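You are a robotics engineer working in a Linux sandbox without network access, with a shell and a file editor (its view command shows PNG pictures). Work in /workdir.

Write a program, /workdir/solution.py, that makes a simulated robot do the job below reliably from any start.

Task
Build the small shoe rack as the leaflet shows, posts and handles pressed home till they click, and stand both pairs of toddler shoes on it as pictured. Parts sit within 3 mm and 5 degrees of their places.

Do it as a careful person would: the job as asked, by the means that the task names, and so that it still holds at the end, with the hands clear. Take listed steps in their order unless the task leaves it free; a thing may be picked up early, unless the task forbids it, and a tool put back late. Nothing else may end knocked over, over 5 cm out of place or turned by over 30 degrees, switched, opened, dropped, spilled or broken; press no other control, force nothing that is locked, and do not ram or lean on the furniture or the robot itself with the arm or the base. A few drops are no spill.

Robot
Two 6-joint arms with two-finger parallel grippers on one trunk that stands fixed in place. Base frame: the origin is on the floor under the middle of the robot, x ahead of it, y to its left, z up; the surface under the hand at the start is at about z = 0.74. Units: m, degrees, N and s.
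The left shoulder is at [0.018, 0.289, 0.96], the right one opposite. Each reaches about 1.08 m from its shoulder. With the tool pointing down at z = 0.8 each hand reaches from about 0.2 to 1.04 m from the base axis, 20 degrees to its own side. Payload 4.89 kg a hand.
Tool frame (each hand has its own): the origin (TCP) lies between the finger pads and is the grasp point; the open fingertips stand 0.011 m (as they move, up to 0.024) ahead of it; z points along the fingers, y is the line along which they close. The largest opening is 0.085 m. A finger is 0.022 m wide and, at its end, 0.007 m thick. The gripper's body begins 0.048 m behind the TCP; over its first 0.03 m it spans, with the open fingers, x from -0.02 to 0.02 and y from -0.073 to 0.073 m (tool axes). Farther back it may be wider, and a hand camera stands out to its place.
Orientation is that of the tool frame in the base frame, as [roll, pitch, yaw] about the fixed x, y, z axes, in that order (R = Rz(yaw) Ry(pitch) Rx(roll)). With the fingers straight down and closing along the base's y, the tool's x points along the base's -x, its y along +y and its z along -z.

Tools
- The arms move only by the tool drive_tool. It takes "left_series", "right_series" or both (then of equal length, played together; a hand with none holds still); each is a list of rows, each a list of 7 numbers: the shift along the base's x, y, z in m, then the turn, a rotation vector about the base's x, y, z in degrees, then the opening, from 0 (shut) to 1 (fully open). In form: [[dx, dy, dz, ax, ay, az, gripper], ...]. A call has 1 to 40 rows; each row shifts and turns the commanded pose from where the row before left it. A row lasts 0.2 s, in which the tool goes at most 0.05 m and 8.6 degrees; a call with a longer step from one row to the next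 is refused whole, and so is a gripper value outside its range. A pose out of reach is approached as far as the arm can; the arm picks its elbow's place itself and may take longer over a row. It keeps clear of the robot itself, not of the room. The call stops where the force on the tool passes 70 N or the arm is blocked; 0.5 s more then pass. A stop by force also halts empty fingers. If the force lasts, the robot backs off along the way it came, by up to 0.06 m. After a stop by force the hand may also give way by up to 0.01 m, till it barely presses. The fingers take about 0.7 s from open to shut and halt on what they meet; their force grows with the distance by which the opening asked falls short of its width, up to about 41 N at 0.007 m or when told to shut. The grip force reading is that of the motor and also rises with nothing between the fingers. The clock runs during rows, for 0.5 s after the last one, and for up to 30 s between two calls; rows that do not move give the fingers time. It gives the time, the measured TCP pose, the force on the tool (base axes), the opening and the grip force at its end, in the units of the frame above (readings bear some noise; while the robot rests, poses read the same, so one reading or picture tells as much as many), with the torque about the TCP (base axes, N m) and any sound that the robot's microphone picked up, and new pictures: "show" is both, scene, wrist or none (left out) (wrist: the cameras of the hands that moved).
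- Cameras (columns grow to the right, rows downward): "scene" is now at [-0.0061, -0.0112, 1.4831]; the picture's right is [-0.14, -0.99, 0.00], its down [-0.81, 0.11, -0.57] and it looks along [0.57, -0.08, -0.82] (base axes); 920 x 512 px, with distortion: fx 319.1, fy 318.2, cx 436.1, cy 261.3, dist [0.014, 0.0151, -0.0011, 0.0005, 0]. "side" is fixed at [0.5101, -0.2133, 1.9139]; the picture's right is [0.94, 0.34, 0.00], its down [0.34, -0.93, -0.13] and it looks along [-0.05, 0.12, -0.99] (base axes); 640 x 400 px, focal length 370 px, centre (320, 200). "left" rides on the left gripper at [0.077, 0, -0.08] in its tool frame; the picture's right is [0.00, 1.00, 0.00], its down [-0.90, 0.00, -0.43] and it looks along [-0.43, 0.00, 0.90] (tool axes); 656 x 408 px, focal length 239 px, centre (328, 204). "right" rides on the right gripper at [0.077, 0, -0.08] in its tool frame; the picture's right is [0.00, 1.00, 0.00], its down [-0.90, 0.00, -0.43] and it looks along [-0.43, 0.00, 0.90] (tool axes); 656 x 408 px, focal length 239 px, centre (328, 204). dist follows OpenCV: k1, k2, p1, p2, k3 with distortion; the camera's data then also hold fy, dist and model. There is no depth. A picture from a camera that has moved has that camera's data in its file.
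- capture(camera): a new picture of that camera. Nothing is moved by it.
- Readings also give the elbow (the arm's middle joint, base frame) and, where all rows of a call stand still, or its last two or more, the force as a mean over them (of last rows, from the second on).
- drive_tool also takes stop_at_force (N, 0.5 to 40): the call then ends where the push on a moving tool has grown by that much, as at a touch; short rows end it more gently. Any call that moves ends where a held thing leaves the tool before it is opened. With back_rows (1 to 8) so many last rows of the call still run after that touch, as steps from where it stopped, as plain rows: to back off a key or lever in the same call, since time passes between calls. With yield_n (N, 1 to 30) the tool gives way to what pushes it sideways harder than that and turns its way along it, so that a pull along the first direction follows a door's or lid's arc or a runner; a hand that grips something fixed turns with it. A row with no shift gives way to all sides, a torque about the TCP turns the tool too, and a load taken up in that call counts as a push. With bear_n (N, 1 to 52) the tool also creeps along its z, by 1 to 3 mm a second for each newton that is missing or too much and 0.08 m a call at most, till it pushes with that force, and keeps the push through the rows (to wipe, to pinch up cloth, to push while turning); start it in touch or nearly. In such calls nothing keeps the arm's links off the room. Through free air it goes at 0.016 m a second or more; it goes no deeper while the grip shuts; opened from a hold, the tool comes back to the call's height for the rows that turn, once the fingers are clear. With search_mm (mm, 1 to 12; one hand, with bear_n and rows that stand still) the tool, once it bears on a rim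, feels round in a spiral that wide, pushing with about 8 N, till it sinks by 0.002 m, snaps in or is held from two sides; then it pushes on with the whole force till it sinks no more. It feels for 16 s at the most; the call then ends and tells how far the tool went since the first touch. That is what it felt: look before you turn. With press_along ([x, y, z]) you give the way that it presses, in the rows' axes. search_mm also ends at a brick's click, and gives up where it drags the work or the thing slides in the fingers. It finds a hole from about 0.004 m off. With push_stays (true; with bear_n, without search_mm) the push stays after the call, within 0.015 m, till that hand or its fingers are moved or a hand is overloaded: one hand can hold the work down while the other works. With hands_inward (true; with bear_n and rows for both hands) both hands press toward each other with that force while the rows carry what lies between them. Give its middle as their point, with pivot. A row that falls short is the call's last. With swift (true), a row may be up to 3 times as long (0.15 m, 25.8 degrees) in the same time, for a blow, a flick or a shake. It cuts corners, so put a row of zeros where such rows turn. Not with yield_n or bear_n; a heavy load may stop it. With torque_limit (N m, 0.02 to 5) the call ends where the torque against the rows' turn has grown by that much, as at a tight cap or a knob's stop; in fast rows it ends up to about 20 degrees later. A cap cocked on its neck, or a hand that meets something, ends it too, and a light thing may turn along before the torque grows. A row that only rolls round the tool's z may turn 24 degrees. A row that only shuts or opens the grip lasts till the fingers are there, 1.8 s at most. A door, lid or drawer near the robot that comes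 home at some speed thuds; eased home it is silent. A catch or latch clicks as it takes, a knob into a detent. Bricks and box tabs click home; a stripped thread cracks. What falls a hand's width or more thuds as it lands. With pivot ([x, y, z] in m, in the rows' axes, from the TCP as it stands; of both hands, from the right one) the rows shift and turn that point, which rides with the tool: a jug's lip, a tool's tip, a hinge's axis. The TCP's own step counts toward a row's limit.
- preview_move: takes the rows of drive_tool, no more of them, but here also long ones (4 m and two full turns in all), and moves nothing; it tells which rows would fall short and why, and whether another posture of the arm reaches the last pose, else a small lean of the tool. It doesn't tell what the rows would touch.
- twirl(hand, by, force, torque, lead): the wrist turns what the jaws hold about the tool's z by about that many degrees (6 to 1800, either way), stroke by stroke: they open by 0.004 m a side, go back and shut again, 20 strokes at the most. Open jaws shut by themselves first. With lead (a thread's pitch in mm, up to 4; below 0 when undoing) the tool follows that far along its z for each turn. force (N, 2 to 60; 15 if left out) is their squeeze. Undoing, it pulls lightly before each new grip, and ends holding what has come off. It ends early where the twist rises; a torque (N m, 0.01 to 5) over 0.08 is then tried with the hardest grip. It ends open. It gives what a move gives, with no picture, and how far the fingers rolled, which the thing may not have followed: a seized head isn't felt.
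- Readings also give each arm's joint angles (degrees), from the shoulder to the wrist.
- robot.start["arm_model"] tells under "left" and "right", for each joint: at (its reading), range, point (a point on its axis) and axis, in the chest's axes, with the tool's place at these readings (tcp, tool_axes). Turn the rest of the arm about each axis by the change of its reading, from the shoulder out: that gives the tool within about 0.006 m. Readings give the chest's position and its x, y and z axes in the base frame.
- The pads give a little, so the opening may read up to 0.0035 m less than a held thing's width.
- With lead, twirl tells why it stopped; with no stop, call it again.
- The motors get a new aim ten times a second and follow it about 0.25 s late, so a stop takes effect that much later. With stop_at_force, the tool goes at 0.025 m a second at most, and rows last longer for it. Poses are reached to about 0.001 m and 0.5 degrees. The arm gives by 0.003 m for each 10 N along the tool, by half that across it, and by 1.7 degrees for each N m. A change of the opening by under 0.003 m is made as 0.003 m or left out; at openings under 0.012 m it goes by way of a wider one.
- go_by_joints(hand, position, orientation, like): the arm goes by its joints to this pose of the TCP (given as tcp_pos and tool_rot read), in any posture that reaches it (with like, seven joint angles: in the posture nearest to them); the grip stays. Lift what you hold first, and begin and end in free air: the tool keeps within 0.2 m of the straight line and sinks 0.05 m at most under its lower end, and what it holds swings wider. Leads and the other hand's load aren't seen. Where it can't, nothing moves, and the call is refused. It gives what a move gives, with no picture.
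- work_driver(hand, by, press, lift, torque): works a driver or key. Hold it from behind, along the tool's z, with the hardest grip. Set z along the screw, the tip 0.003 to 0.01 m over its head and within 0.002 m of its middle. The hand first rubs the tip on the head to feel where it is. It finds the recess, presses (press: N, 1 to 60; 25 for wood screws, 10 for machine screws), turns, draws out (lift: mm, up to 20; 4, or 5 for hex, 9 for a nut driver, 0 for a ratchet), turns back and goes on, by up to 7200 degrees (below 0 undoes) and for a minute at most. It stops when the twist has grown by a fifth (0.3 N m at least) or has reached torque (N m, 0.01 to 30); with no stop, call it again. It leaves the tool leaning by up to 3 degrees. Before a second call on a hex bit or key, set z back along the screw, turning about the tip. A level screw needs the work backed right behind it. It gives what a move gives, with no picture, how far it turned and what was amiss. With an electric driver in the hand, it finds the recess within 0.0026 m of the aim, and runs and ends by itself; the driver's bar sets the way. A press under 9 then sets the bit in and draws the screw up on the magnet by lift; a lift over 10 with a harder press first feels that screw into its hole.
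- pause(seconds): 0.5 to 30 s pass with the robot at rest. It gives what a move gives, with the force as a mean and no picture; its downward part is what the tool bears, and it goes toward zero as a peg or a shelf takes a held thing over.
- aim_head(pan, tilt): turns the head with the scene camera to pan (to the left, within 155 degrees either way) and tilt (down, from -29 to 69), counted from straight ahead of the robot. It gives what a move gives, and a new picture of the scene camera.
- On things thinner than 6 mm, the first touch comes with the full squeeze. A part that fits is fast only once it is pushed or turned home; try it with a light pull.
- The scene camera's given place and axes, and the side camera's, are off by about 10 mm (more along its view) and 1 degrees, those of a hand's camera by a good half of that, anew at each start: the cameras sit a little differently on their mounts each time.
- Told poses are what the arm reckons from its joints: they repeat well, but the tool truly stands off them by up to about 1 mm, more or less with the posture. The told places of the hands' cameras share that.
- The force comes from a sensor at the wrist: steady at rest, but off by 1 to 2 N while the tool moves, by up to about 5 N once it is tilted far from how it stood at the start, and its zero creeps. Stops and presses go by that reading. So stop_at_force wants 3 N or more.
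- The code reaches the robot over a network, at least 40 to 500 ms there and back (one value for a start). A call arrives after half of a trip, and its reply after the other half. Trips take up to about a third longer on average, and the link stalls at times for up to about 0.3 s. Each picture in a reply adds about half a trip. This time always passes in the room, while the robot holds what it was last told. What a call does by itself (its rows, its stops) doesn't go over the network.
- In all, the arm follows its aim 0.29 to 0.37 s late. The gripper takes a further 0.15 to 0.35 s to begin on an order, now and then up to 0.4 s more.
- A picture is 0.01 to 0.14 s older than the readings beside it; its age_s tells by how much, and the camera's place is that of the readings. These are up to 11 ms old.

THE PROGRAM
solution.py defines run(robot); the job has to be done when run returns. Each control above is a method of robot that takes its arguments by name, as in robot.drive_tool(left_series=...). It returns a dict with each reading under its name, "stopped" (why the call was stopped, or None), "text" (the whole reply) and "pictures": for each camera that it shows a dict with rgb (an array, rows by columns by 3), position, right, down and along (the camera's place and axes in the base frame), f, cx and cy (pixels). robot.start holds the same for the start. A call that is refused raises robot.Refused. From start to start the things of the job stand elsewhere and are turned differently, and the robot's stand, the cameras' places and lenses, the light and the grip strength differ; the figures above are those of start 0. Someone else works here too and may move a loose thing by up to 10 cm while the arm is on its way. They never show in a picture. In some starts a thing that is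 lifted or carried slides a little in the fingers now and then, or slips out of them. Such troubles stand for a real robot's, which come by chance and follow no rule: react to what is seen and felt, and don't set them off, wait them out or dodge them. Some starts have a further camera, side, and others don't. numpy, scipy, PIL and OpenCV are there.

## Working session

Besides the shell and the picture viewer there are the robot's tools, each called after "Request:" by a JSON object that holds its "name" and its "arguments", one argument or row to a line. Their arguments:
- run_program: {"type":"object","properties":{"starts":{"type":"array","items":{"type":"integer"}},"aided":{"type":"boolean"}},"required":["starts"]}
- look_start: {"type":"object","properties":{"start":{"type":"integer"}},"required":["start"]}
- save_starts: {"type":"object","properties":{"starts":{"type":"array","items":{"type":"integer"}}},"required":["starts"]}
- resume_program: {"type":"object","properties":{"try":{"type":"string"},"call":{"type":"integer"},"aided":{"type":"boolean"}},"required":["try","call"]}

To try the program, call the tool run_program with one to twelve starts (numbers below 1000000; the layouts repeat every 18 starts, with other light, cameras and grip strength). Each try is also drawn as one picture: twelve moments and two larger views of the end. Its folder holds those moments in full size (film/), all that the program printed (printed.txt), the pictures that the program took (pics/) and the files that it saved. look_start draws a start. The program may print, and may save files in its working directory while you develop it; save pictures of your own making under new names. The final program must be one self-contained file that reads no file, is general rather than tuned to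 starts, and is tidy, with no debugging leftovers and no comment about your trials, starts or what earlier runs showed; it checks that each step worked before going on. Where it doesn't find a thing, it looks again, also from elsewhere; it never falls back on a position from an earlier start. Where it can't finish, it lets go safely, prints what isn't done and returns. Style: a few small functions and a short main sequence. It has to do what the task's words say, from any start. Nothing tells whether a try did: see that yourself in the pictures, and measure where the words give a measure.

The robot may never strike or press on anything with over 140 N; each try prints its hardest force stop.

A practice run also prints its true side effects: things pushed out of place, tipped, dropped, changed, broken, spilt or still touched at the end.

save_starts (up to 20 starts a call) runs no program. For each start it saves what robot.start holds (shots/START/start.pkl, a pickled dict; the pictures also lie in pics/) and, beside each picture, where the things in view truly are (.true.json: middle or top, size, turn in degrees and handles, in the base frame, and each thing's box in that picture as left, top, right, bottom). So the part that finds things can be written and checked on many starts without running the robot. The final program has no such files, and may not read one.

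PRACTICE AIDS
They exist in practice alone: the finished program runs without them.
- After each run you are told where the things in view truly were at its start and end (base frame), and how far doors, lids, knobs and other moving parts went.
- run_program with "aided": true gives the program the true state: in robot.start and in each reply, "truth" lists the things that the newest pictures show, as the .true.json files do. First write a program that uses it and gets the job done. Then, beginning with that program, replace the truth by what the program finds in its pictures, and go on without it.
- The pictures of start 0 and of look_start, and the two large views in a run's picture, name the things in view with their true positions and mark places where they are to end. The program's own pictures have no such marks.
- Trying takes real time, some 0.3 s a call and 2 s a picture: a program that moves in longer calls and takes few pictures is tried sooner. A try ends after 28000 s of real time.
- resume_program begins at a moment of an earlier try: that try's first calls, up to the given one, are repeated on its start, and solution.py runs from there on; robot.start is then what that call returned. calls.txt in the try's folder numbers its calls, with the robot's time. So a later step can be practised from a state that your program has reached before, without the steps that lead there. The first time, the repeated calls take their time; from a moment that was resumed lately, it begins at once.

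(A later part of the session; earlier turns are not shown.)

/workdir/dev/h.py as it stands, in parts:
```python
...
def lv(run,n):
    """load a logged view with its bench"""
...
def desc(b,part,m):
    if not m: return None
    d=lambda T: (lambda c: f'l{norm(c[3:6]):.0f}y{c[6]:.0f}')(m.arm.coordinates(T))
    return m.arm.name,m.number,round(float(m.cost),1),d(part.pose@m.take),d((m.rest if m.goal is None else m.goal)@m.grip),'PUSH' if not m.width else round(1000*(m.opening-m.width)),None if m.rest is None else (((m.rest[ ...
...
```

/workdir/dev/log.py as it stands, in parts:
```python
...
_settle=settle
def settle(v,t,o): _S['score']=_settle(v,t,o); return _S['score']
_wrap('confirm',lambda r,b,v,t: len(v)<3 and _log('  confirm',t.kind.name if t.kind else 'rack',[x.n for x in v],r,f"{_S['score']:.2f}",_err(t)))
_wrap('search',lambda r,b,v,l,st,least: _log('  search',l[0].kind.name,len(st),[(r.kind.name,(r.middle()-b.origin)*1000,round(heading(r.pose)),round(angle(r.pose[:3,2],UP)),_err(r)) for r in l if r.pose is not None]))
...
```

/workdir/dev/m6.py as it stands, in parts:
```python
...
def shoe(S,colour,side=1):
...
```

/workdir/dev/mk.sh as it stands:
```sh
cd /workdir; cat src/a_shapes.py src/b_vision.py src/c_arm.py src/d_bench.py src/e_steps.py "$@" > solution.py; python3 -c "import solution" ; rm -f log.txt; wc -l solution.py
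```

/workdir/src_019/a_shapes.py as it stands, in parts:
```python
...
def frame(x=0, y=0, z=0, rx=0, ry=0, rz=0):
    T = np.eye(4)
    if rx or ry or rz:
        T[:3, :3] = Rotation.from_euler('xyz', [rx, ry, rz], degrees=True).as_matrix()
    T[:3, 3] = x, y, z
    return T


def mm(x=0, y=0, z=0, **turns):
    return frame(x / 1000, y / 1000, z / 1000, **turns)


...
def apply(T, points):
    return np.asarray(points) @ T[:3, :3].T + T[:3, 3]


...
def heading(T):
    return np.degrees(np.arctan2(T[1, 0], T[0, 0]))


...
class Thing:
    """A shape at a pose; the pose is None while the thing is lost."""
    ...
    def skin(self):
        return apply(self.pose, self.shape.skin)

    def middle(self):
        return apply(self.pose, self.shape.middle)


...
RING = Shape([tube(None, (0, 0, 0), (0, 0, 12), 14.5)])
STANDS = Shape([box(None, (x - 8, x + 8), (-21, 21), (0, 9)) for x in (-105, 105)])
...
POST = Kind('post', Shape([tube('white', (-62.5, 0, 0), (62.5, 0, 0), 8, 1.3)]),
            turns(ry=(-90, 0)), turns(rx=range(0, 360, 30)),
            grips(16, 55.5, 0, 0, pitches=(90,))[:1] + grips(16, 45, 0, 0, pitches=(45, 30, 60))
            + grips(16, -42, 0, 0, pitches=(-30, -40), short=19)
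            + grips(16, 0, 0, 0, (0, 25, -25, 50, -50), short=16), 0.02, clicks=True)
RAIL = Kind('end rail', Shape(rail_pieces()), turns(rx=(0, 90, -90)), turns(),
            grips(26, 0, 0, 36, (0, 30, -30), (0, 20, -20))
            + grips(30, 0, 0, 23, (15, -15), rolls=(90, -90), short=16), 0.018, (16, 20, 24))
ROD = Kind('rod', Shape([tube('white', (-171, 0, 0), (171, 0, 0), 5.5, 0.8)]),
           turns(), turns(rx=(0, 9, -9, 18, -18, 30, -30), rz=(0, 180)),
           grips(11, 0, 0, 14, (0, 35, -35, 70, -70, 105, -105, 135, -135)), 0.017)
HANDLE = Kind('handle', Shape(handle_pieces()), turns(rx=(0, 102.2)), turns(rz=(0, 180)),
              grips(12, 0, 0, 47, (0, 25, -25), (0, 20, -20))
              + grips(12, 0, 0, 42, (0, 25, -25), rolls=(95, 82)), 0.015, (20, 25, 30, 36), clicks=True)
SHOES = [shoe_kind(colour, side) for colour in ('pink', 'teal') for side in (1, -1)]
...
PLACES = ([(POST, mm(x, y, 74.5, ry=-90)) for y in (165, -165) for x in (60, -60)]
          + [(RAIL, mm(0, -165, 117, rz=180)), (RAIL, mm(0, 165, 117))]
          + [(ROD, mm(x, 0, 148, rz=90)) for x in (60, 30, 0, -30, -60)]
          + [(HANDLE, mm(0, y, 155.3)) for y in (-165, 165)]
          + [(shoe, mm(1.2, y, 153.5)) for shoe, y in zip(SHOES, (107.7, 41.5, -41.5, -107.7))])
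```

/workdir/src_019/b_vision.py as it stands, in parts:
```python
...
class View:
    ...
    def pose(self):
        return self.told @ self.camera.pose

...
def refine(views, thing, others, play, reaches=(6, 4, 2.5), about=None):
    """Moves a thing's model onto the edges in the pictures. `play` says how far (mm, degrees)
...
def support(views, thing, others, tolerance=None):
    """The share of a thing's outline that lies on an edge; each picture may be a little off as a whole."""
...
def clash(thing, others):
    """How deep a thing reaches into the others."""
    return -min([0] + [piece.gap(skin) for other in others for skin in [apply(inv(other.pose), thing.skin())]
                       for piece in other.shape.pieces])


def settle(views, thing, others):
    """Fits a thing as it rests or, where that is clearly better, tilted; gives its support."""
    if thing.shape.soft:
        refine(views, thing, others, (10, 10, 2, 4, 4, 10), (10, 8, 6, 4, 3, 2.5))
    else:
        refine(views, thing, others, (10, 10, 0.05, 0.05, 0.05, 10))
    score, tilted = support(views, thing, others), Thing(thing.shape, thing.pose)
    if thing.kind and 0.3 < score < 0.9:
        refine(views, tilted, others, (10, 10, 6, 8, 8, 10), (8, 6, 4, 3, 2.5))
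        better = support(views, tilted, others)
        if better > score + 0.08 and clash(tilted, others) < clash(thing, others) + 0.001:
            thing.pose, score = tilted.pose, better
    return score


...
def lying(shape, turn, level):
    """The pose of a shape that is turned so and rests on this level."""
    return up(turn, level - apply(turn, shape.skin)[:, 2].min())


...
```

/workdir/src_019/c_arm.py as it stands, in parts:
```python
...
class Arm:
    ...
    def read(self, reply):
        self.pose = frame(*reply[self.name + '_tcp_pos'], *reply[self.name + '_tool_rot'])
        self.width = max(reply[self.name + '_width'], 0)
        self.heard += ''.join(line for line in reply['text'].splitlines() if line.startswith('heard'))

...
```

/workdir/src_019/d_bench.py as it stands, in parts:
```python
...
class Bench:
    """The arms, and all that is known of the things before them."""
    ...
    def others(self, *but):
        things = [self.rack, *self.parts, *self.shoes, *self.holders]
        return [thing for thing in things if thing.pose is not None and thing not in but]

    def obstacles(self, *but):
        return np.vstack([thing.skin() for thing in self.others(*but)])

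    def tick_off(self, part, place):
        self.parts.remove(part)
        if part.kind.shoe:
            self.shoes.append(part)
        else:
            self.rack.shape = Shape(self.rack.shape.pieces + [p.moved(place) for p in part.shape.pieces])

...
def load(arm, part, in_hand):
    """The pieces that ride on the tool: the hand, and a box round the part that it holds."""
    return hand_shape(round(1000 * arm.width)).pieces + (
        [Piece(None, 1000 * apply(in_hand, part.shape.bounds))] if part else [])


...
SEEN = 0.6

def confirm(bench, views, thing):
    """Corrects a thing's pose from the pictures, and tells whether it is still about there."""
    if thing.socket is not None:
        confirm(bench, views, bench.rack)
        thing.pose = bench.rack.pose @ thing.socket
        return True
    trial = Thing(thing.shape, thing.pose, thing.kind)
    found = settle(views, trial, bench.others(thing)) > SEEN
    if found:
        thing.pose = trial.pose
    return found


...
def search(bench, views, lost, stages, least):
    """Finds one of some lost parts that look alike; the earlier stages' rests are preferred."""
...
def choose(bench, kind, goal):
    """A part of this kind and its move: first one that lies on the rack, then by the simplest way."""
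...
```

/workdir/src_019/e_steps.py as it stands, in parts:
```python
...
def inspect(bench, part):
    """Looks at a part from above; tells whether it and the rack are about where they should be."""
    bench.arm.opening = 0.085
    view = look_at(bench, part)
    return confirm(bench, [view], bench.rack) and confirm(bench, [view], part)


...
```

View /workdir/v/a.png

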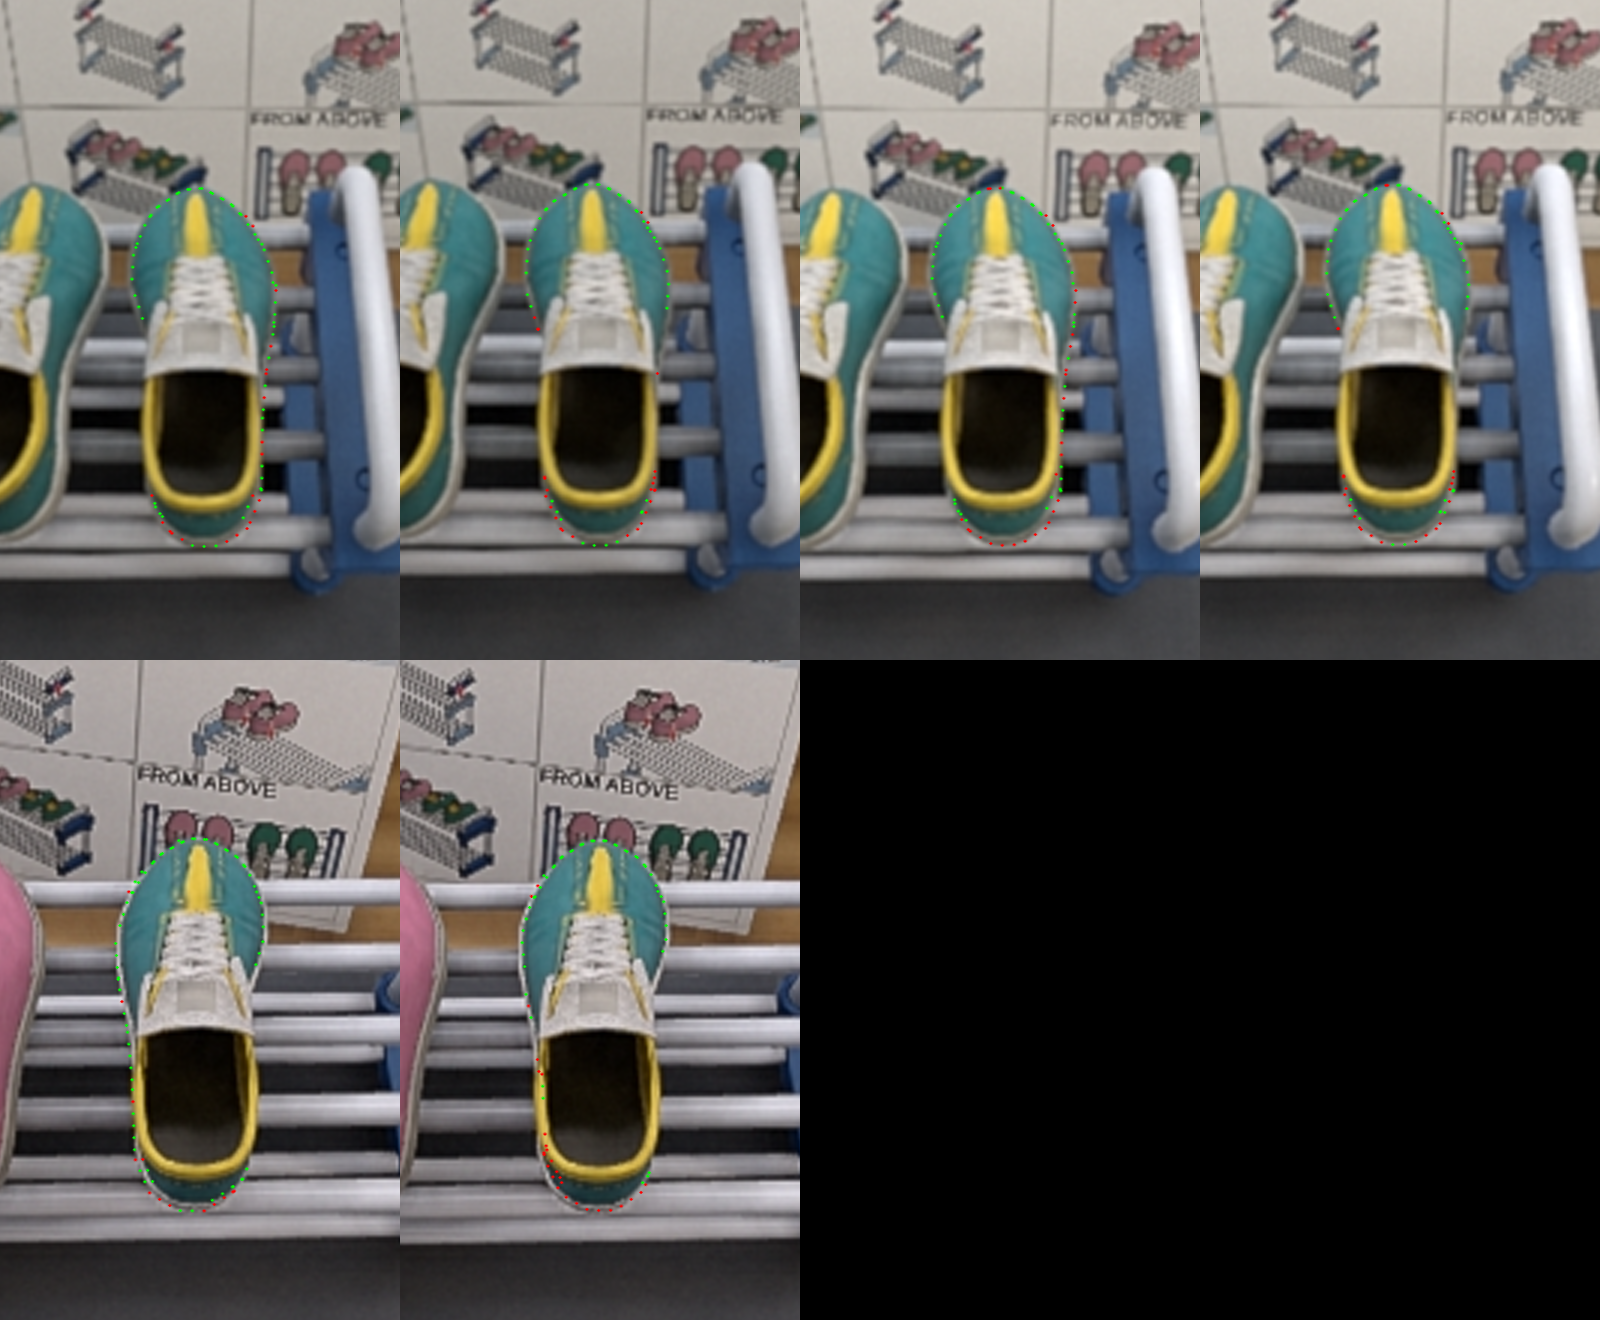

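```bash
cd /workdir; cat > dev/ends.py <<'E'
"""python3 dev/ends.py < text with one line a start: N | tier x y | rail- x y | rail+ x y | 4 shoes x y yaw"""
import sys,numpy as np
T=np.array([(2.5,108),(2.5,41),(2.5,-41),(2.5,-108)]); A=[]
for l in sys.stdin:
    v=list(map(float,l.replace('|',' ').split()))
    if not v: continue
    n,c,p,s=int(v[0]),np.array(v[1:3]),np.reshape(v[3:11],(4,2)),np.reshape(v[11:],(4,3))
    c=(c+p.mean(0)*2)/3; q=p-c; ref=np.sign(q)*(60,165); a=np.arctan2((ref[:,0]*q[:,1]-ref[:,1]*q[:,0]).sum(),(ref*q).sum())
    R=np.array([[np.cos(a),np.sin(a)],[-np.sin(a),np.cos(a)]]); e=(s[:,:2]-c)@R.T-T; A.append(np.c_[e,s[:,2]-np.degrees(a)])
    print(n,'err mm',np.linalg.norm(e,axis=1).round(1),'deg',A[-1][:,2].round(1))
A=np.array(A); print('mean',A.mean(0).round(2).tolist(),'\nsd',A.std(0).round(2).tolist())
E
python3 dev/ends.py <<'E'
44 | 689 35 | 629 200 749 200 629 -130 749 -130 | 691 143 -1 692 77 1 691 -6 0 692 -72 0
45 | 693 -26 | 634 140 754 139 632 -190 752 -191 | 698 80 -1 696 14 1 694 -67 -2 695 -133 0
46 | 639 -15 | 579 150 699 150 579 -180 699 -180 | 642 93 -1 642 27 0 642 -56 -1 642 -123 0
47 | 690 -15 | 630 150 750 150 630 -180 750 -180 | 692 94 0 693 26 0 693 -56 0 693 -123 1
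48 | 642 41 | 582 206 702 206 582 -124 702 -124 | 645 149 0 645 81 0 644 -1 -2 644 -67 1
49 | 544 -87 | 482 78 602 79 486 -252 606 -251 | 546 20 1 546 -46 1 547 -128 0 547 -195 1
50 | 635 3 | 574 168 694 168 577 -162 697 -162 | 637 111 0 638 45 2 638 -38 0 639 -104 1
51 | 739 51 | 677 215 797 216 681 -115 801 -114 | 741 158 0 742 93 1 742 9 0 743 -58 1
52 | 685 37 | 628 -129 743 202 748 -128 623 201 | 687 144 0 689 78 1 689 -5 0 690 -72 1
53 | 587 98 | 530 264 650 262 524 -66 644 -68 | 592 205 -2 591 140 -1 589 55 -2 589 -9 0
54 | 639 -65 | 579 100 699 100 579 -230 699 -230 | 642 42 -1 643 -23 0 642 -107 -1 643 -173 1
61 | 543 -51 | 479 113 599 115 487 -217 607 -215 | 543 55 0 544 -9 3 546 -93 1 548 -160 1
E
python3 - <<'E'
import re
p='/workdir/src/b_vision.py'; s=open(p).read()
old=s[s.index('def settle('):s.index('        refine(views, tilted')]
new='''def settle(views, thing, others, flat=False):
    """Fits a thing as it rests or, where that is clearly better, tilted; gives its support.
    One that should stand `flat` is taken to do so unless that fits badly."""
    give = (2, 4, 4) if thing.shape.soft and not flat else (0.05, 0.05, 0.05)
    refine(views, thing, others, (10, 10, *give, 10), (10, 8, 6, 4, 3, 2.5) if thing.shape.soft else (6, 4, 2.5))
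    score, tilted = support(views, thing, others), Thing(thing.shape, thing.pose)
    if thing.kind and 0.3 < score < (0.65 if flat else 0.9):
'''
s=s.replace(old,new); open(p,'w').write(s)
p='/workdir/src/d_bench.py'; s=open(p).read()
s=s.replace('def confirm(bench, views, thing):','def confirm(bench, views, thing, flat=False):').replace('found = settle(views, trial, bench.others(thing)) > SEEN','found = settle(views, trial, bench.others(thing), flat) > SEEN'); open(p,'w').write(s)
p='/workdir/src/e_steps.py'; s=open(p).read()
s=s.replace('return confirm(bench, [view], bench.rack) and confirm(bench, [view], part)','return confirm(bench, [view], bench.rack) and confirm(bench, [view], part, flat=part.shape.soft)'); open(p,'w').write(s)
p='/workdir/dev/log.py'; s=open(p).read()
s=s.replace("def settle(v,t,o): _S['score']=_settle(v,t,o)","def settle(v,t,o,*a): _S['score']=_settle(v,t,o,*a)").replace("lambda r,b,v,t: len(v)<3","lambda r,b,v,t,**k: len(v)<3"); open(p,'w').write(s)
E
```

```text
44 err mm [0.5 1.1 0.5 1.1] deg [-1.  1.  0.  0.]
45 err mm [2.9 1.3 1.3 0.7] deg [-0.6  1.4 -1.6  0.4]
46 err mm [0.5 1.1 0.5 0.5] deg [-1.  0. -1.  0.]
47 err mm [1.1 0.5 0.5 0.5] deg [0. 0. 0. 1.]
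48 err mm [0.5 1.1 1.1 0.5] deg [ 0.  0. -2.  1.]
49 err mm [1.6 0.4 0.4 0.8] deg [ 0.3  0.3 -0.7  0.3]
50 err mm [0.  1.1 0.2 1. ] deg [-0.5  1.5 -0.5  0.5]
51 err mm [1.  1.6 0.7 0.7] deg [-0.7  0.3 -0.7  0.3]
52 err mm [1.  1.8 0.9 0.9] deg [-0.8  0.2 -0.8  0.2]
53 err mm [1.1 1.3 2.  1.8] deg [-1.  0. -1.  1.]
54 err mm [1.1 1.8 1.1 1.5] deg [-1.  0. -1.  1.]
61 err mm [2.  1.1 1.2 1.1] deg [-1.3  1.7 -0.3 -0.3]
mean [[0.43, -0.67, -0.63], [0.6, 0.41, 0.54], [-0.04, -0.6, -0.8], [0.37, 0.07, 0.45]] 
sd [[0.6, 0.9, 0.48], [0.59, 0.85, 0.63], [0.53, 0.57, 0.57], [0.63, 0.7, 0.45]]
```

```bash
cd /workdir; cat > /tmp/a.py <<'E'
exec(open('/workdir/dev/h.py').read())
import re
seen={}
for run in sorted(glob.glob('/workdir/runs/019_*'))+sorted(glob.glob('/workdir/runs/015_*')):
    n=int(run.split('start')[1])%18
    if n in seen: continue
    L=open(run+'/log.txt').read(); k=int(re.search(r'survey (\d+)',L)[1])+1
    seen[n]=lv(os.path.basename(run),k)[1]
out={}
for n,b in sorted(seen.items()):
    R=b.rack.pose; s=[]
    for p in b.parts:
        if p.kind in (POST,ROD): continue
        m=apply(inv(R),p.middle())*1000; gap=min(KDTree(o.skin()).query(p.skin())[0].min() for o in b.others(p))*1000
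        s.append(f"{p.kind.name[0]+p.kind.shoe[:1]}({m[0]:.0f},{m[1]:.0f},{heading(inv(R)@p.pose):.0f}{'L'*int(p.pose[2,2]<.5)})g{gap:.0f}")
    print(n,(R[:2,3]*1000).round(),round(heading(R),1),round(b.wall-R[1,3],2),' '.join(s))
    out[n]=dict(rack=R,wall=b.wall,parts=[(p.kind.name,p.pose) for p in b.parts])
pickle.dump(out,open('/workdir/v/layouts.pkl','wb'))
E
python3 /tmp/a.py
```

```text
0 [638. -66.] -0.4 0.63 e(-185,183,180)g38 e(-179,85,10)g14 h(-164,-203,179L)g2 h(-183,-136,-9L)g13 lp(-1,276,4)g72 rp(-205,420,170)g89 lt(17,460,30)g96 rt(-237,266,21)g40
1 [715. -56.] -1.4 0.67 e(-218,218,-179)g42 e(-216,150,-179)g42 h(-208,-149,-179)g35 h(-210,-81,-179)g43 lp(-36,315,6)g41 rp(-261,399,10)g46 lt(-27,499,15)g117 rt(-211,311,8)g41
2 [588. -65.] 0.1 0.63 e(-185,183,180)g38 e(-185,115,180)g42 h(-186,-183,180)g35 h(-185,-115,180)g43 lp(-1,276,4)g51 rp(-165,408,-80)g24 lt(36,470,-99)g96 rt(-184,284,7)g24
3 [638. -66.] -0.2 0.63 e(-201,182,156)g13 e(-185,115,-180)g13 h(-217,-199,-178L)g6 h(-186,-115,-180)g47 lp(-1,277,4)g71 rp(-222,394,156)g55 lt(-38,477,-21)g111 rt(-223,278,-173)g24
4 [588.  36.] -0.1 0.63 e(-170,200,171)g28 e(-223,121,-166)g33 h(-185,-183,-180)g35 h(-175,-88,163L)g2 lp(-1,276,4)g48 rp(-169,427,131)g74 lt(30,409,-132)g52 rt(-183,282,174)g36
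5 [692. -11.] -1.6 0.63 e(-224,125,-180)g32 e(-184,183,-179)g32 h(-186,-183,-179)g35 h(-186,-115,-179)g43 lp(-0,277,4)g42 rp(-208,419,-85)g56 lt(42,430,23)g88 rt(-175,277,7)g42
6 [738. -14.] 0.3 0.63 e(-186,183,180)g39 e(-185,115,180)g42 h(-186,-183,180)g35 h(-185,-115,-0)g43 lp(46,282,174)g79 rp(-200,462,79)g100 lt(7,437,153)g89 rt(-176,276,7)g55
7 [543. -54.] 0.5 0.62 e(-185,184,-180)g39 e(-185,116,180)g42 h(-185,-183,180)g35 h(-221,-85,-2L)g11 lp(-1,277,4)g42 rp(-181,415,-135)g65 lt(51,418,6)g89 rt(-176,278,7)g42
8 [688.  37.] 0.4 0.63 e(-217,174,17)g19 e(-186,115,180)g19 h(-186,-183,180)g35 h(-186,-115,180)g43 lp(-2,276,4)g41 rp(-215,410,114)g54 lt(6,412,179)g85 rt(-176,276,6)g41
9 [692. -26.] -0.4 0.64 e(-185,183,-180)g28 e(-185,115,180)g42 h(-227,-165,-170L)g6 h(-185,-115,-180)g6 lp(-9,475,-21)g74 rp(-200,401,149)g64 lt(-14,336,-178)g63 rt(-172,258,-12)g28
10 [639. -15.] -0.2 0.63 e(-166,185,172)g21 e(-185,115,-180)g36 h(-194,-211,8L)g1 h(-185,-115,-180)g47 lp(-1,276,4)g41 rp(-227,436,-37)g88 lt(2,409,-6)g71 rt(-175,276,7)g41
11 [688. -15.] -0.2 0.63 e(-185,183,-180)g39 e(-185,115,180)g42 h(-185,-183,-180)g35 h(-185,-115,-180)g43 lp(-2,276,5)g41 rp(-200,422,161)g80 lt(52,366,-7)g43 rt(-176,277,7)g41
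12 [641.  41.] 0.2 0.63 e(-185,183,180)g38 e(-200,92,-162)g21 h(-186,-183,-180)g35 h(-185,-115,-180)g43 lp(-1,276,4)g71 rp(-203,454,68)g70 lt(-8,474,98)g102 rt(-225,290,179)g67
13 [544. -87.] 0.5 0.66 e(-185,183,180)g39 e(-177,83,3)g18 h(-185,-183,-180)g35 h(-185,-115,-180)g43 lp(-115,475,-180)g42 rp(-176,378,-7)g42 lt(-25,323,117)g43 rt(-193,269,161)g39
14 [634.   3.] 0.3 0.61 e(-185,183,-180)g39 e(-185,115,180)g42 h(-185,-183,-180)g35 h(-185,-115,0)g43 lp(-1,276,4)g48 rp(-169,459,75)g59 lt(-32,408,86)g48 rt(-209,292,134)g43
15 [739.  51.] 0.7 0.62 e(-185,183,180)g38 e(-185,115,180)g42 h(-185,-183,-180)g35 h(-185,-115,-180)g43 lp(-1,275,4)g41 rp(-241,432,34)g108 lt(37,464,87)g88 rt(-175,277,6)g41
16 [686.  37.] 0.8 0.63 e(-185,183,180)g28 e(-200,128,-1)g28 h(-186,-183,180)g35 h(-185,-115,180)g43 lp(-1,276,4)g41 rp(-201,428,-111)g72 lt(-15,426,-26)g75 rt(-176,276,7)g41
17 [587.  97.] -1.3 0.62 e(-185,183,-180)g38 e(-264,21,93)g9 h(-185,-183,-180)g35 h(-185,-115,0)g43 lp(17,282,-4)g38 rp(-174,466,92)g89 lt(27,390,143)g38 rt(-175,277,7)g55
```

```bash
cd /workdir; cat > dev/rand_plan.py <<'E'
"""planning only, on random layouts: python3 dev/rand_plan.py FROM TO"""
exec(open('/workdir/dev/h.py').read())
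import types
ST=pickle.load(open('/workdir/shots/0/start.pkl','rb'))
def layout(seed):
    r=np.random.default_rng(seed); b=Bench(types.SimpleNamespace(start=ST))
    R=frame(r.uniform(.53,.75),r.uniform(-.1,.11),.7517,rz=r.uniform(-2,2)); b.rack.pose=R; b.origin=R[:3,3].copy(); b.wall=R[1,3]+r.uniform(.61,.66)
    nom={POST:[mm(x,y,62.5,ry=-90) for x in (-226,-154) for y in (-36,36)],RAIL:[mm(-185,y,rz=180) for y in (115,183)],HANDLE:[mm(-185,-y) for y in (115,183)],ROD:[mm(-90,-251-42*i,13) for i in range(5)]}
    for k,P in zip(SHOES,(mm(-1,276,rz=4),mm(-175,420,rz=5),mm(0,420,rz=5),mm(-175,276,rz=7))): nom[k]=[P]
    for p in b.parts: p.pose=R@nom[p.kind].pop()
    for part,(kind,shape) in product(b.parts,((POST,RING),(ROD,STANDS))):
        if part.kind is kind: b.holders.append(Thing(shape,frame(*part.middle()[:2],b.origin[2],rz=heading(part.pose))))
    for i in r.permutation(17):
        p=b.parts[i]
        if r.random()>{POST:0,ROD:0,RAIL:.45,HANDLE:.4}.get(p.kind,.7): continue
        old=p.pose; c=p.middle()
        for _ in range(200):
            a,d=r.uniform(0,2*np.pi),r.uniform(0,.11); rest=p.kind.rests[1] if p.kind is HANDLE and r.random()<.75 else frame()
            T=lying(p.shape,frame(rz=r.uniform(0,360))@rest,b.origin[2]); T[:2,3]+=c[:2]+d*np.array([np.cos(a),np.sin(a)])-apply(T,p.shape.middle)[:2]; p.pose=T
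            q=apply(inv(R),p.skin()); gap=KDTree(b.obstacles(p)[:,:2]).query(p.skin()[:,:2])[0].min()
            if gap>(.02 if p.kind.shoe else .004) and q[:,0].min()>-.29 and q[:,0].max()<.115 and q[:,1].max()<.55 and clash(p,b.others(p))==0: break
        else: p.pose=old
    low,high=np.percentile(b.obstacles()[:,:2],(3,99),axis=0); b.area=low,high-(0,.08)
    return b
def play(b,verbose=False):
    notes=[]
    for kind,place in PLACES:
        for n in range(6):
            try: part,m=choose(b,kind,b.rack.pose@place)
            except Mishap as e: return notes+[f'FAIL {e}'],kind
            if verbose: print(kind.name,desc(b,part,m),b.brush)
            b.arm=m.arm
            if b.brush: notes.append('brush '+kind.name)
            if m.rest is None: part.pose=m.goal; b.tick_off(part,place); break
            notes.append(('via ' if m.width else 'push ')+kind.name); part.pose=m.rest
        else: return notes+['FAIL loop'],kind
    return notes,None
def plot(b,size=1.0):
    im=np.full((int(480*size),int(1080*size),3),90,np.uint8)
    for t in b.others():
        for pc in t.shape.pieces:
            q=apply(inv(b.rack.pose)@t.pose,pc.corners)*1000; px=np.c_[580-q[:,1],150-q[:,0]]*size
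            cv2.fillConvexPoly(im,cv2.convexHull(px.astype(np.int32)),dict(blue=(40,75,180),white=(230,230,230),pink=(220,120,170),teal=(40,160,150)).get(pc.colour,(150,130,90)))
    return im[::-1,::-1]
if __name__=='__main__' and len(sys.argv)>2:
    for seed in range(int(sys.argv[1]),int(sys.argv[2])):
        t=time.time(); b=layout(seed); notes,k=play(b); print(seed,(b.origin[:2]*1000).round(),notes,round(time.time()-t),flush=True)
E
export OMP_NUM_THREADS=1; timeout 550 python3 dev/rand_plan.py 0 100 > /tmp/r0.txt 2>&1 & timeout 550 python3 dev/rand_plan.py 100 200 > /tmp/r1.txt 2>&1; wait; wc -l /tmp/r0.txt /tmp/r1.txt; grep -h "FAIL\|Error" /tmp/r0.txt /tmp/r1.txt; echo; grep -h "brush\|push" /tmp/r0.txt /tmp/r1.txt | grep -v FAIL; head -12 /tmp/r0.txt
```

```text
  22 /tmp/r0.txt
  21 /tmp/r1.txt
  43 total

100 [714.  25.] ['brush end rail', 'via handle'] 32
0 [670. -43.] [] 21
1 [643. 100.] [] 24
2 [588. -37.] [] 21
3 [549. -50.] ['via handle'] 23
4 [737.   7.] [] 17
5 [707.  70.] [] 22
6 [648. -28.] [] 23
7 [668.  88.] ['via handle'] 30
8 [602. 107.] ['via end rail'] 31
9 [721. -40.] ['via handle'] 23
10 [740. -56.] [] 19
11 [558.   5.] [] 27
```

```bash
cd /workdir; export OMP_NUM_THREADS=1; nohup nice python3 dev/rand_plan.py 200 420 > /tmp/r0.txt 2>&1 & cd /workdir; OMP_NUM_THREADS=1 nohup nice python3 dev/rand_plan.py 500 720 > /tmp/r1.txt 2>&1 & cd /workdir; sh dev/mk.sh dev/log.py dev/stress.py; OMP_NUM_THREADS=1 timeout 400 python3 dev/mock.py 5 2>&1 | tail -3
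```

```text
1471 solution.py
right teal shoe: dropped on purpose; looking again
[('handle', array([  4., 165.,  24.]))]
placed 16 of 17; sim 655 real 143
```

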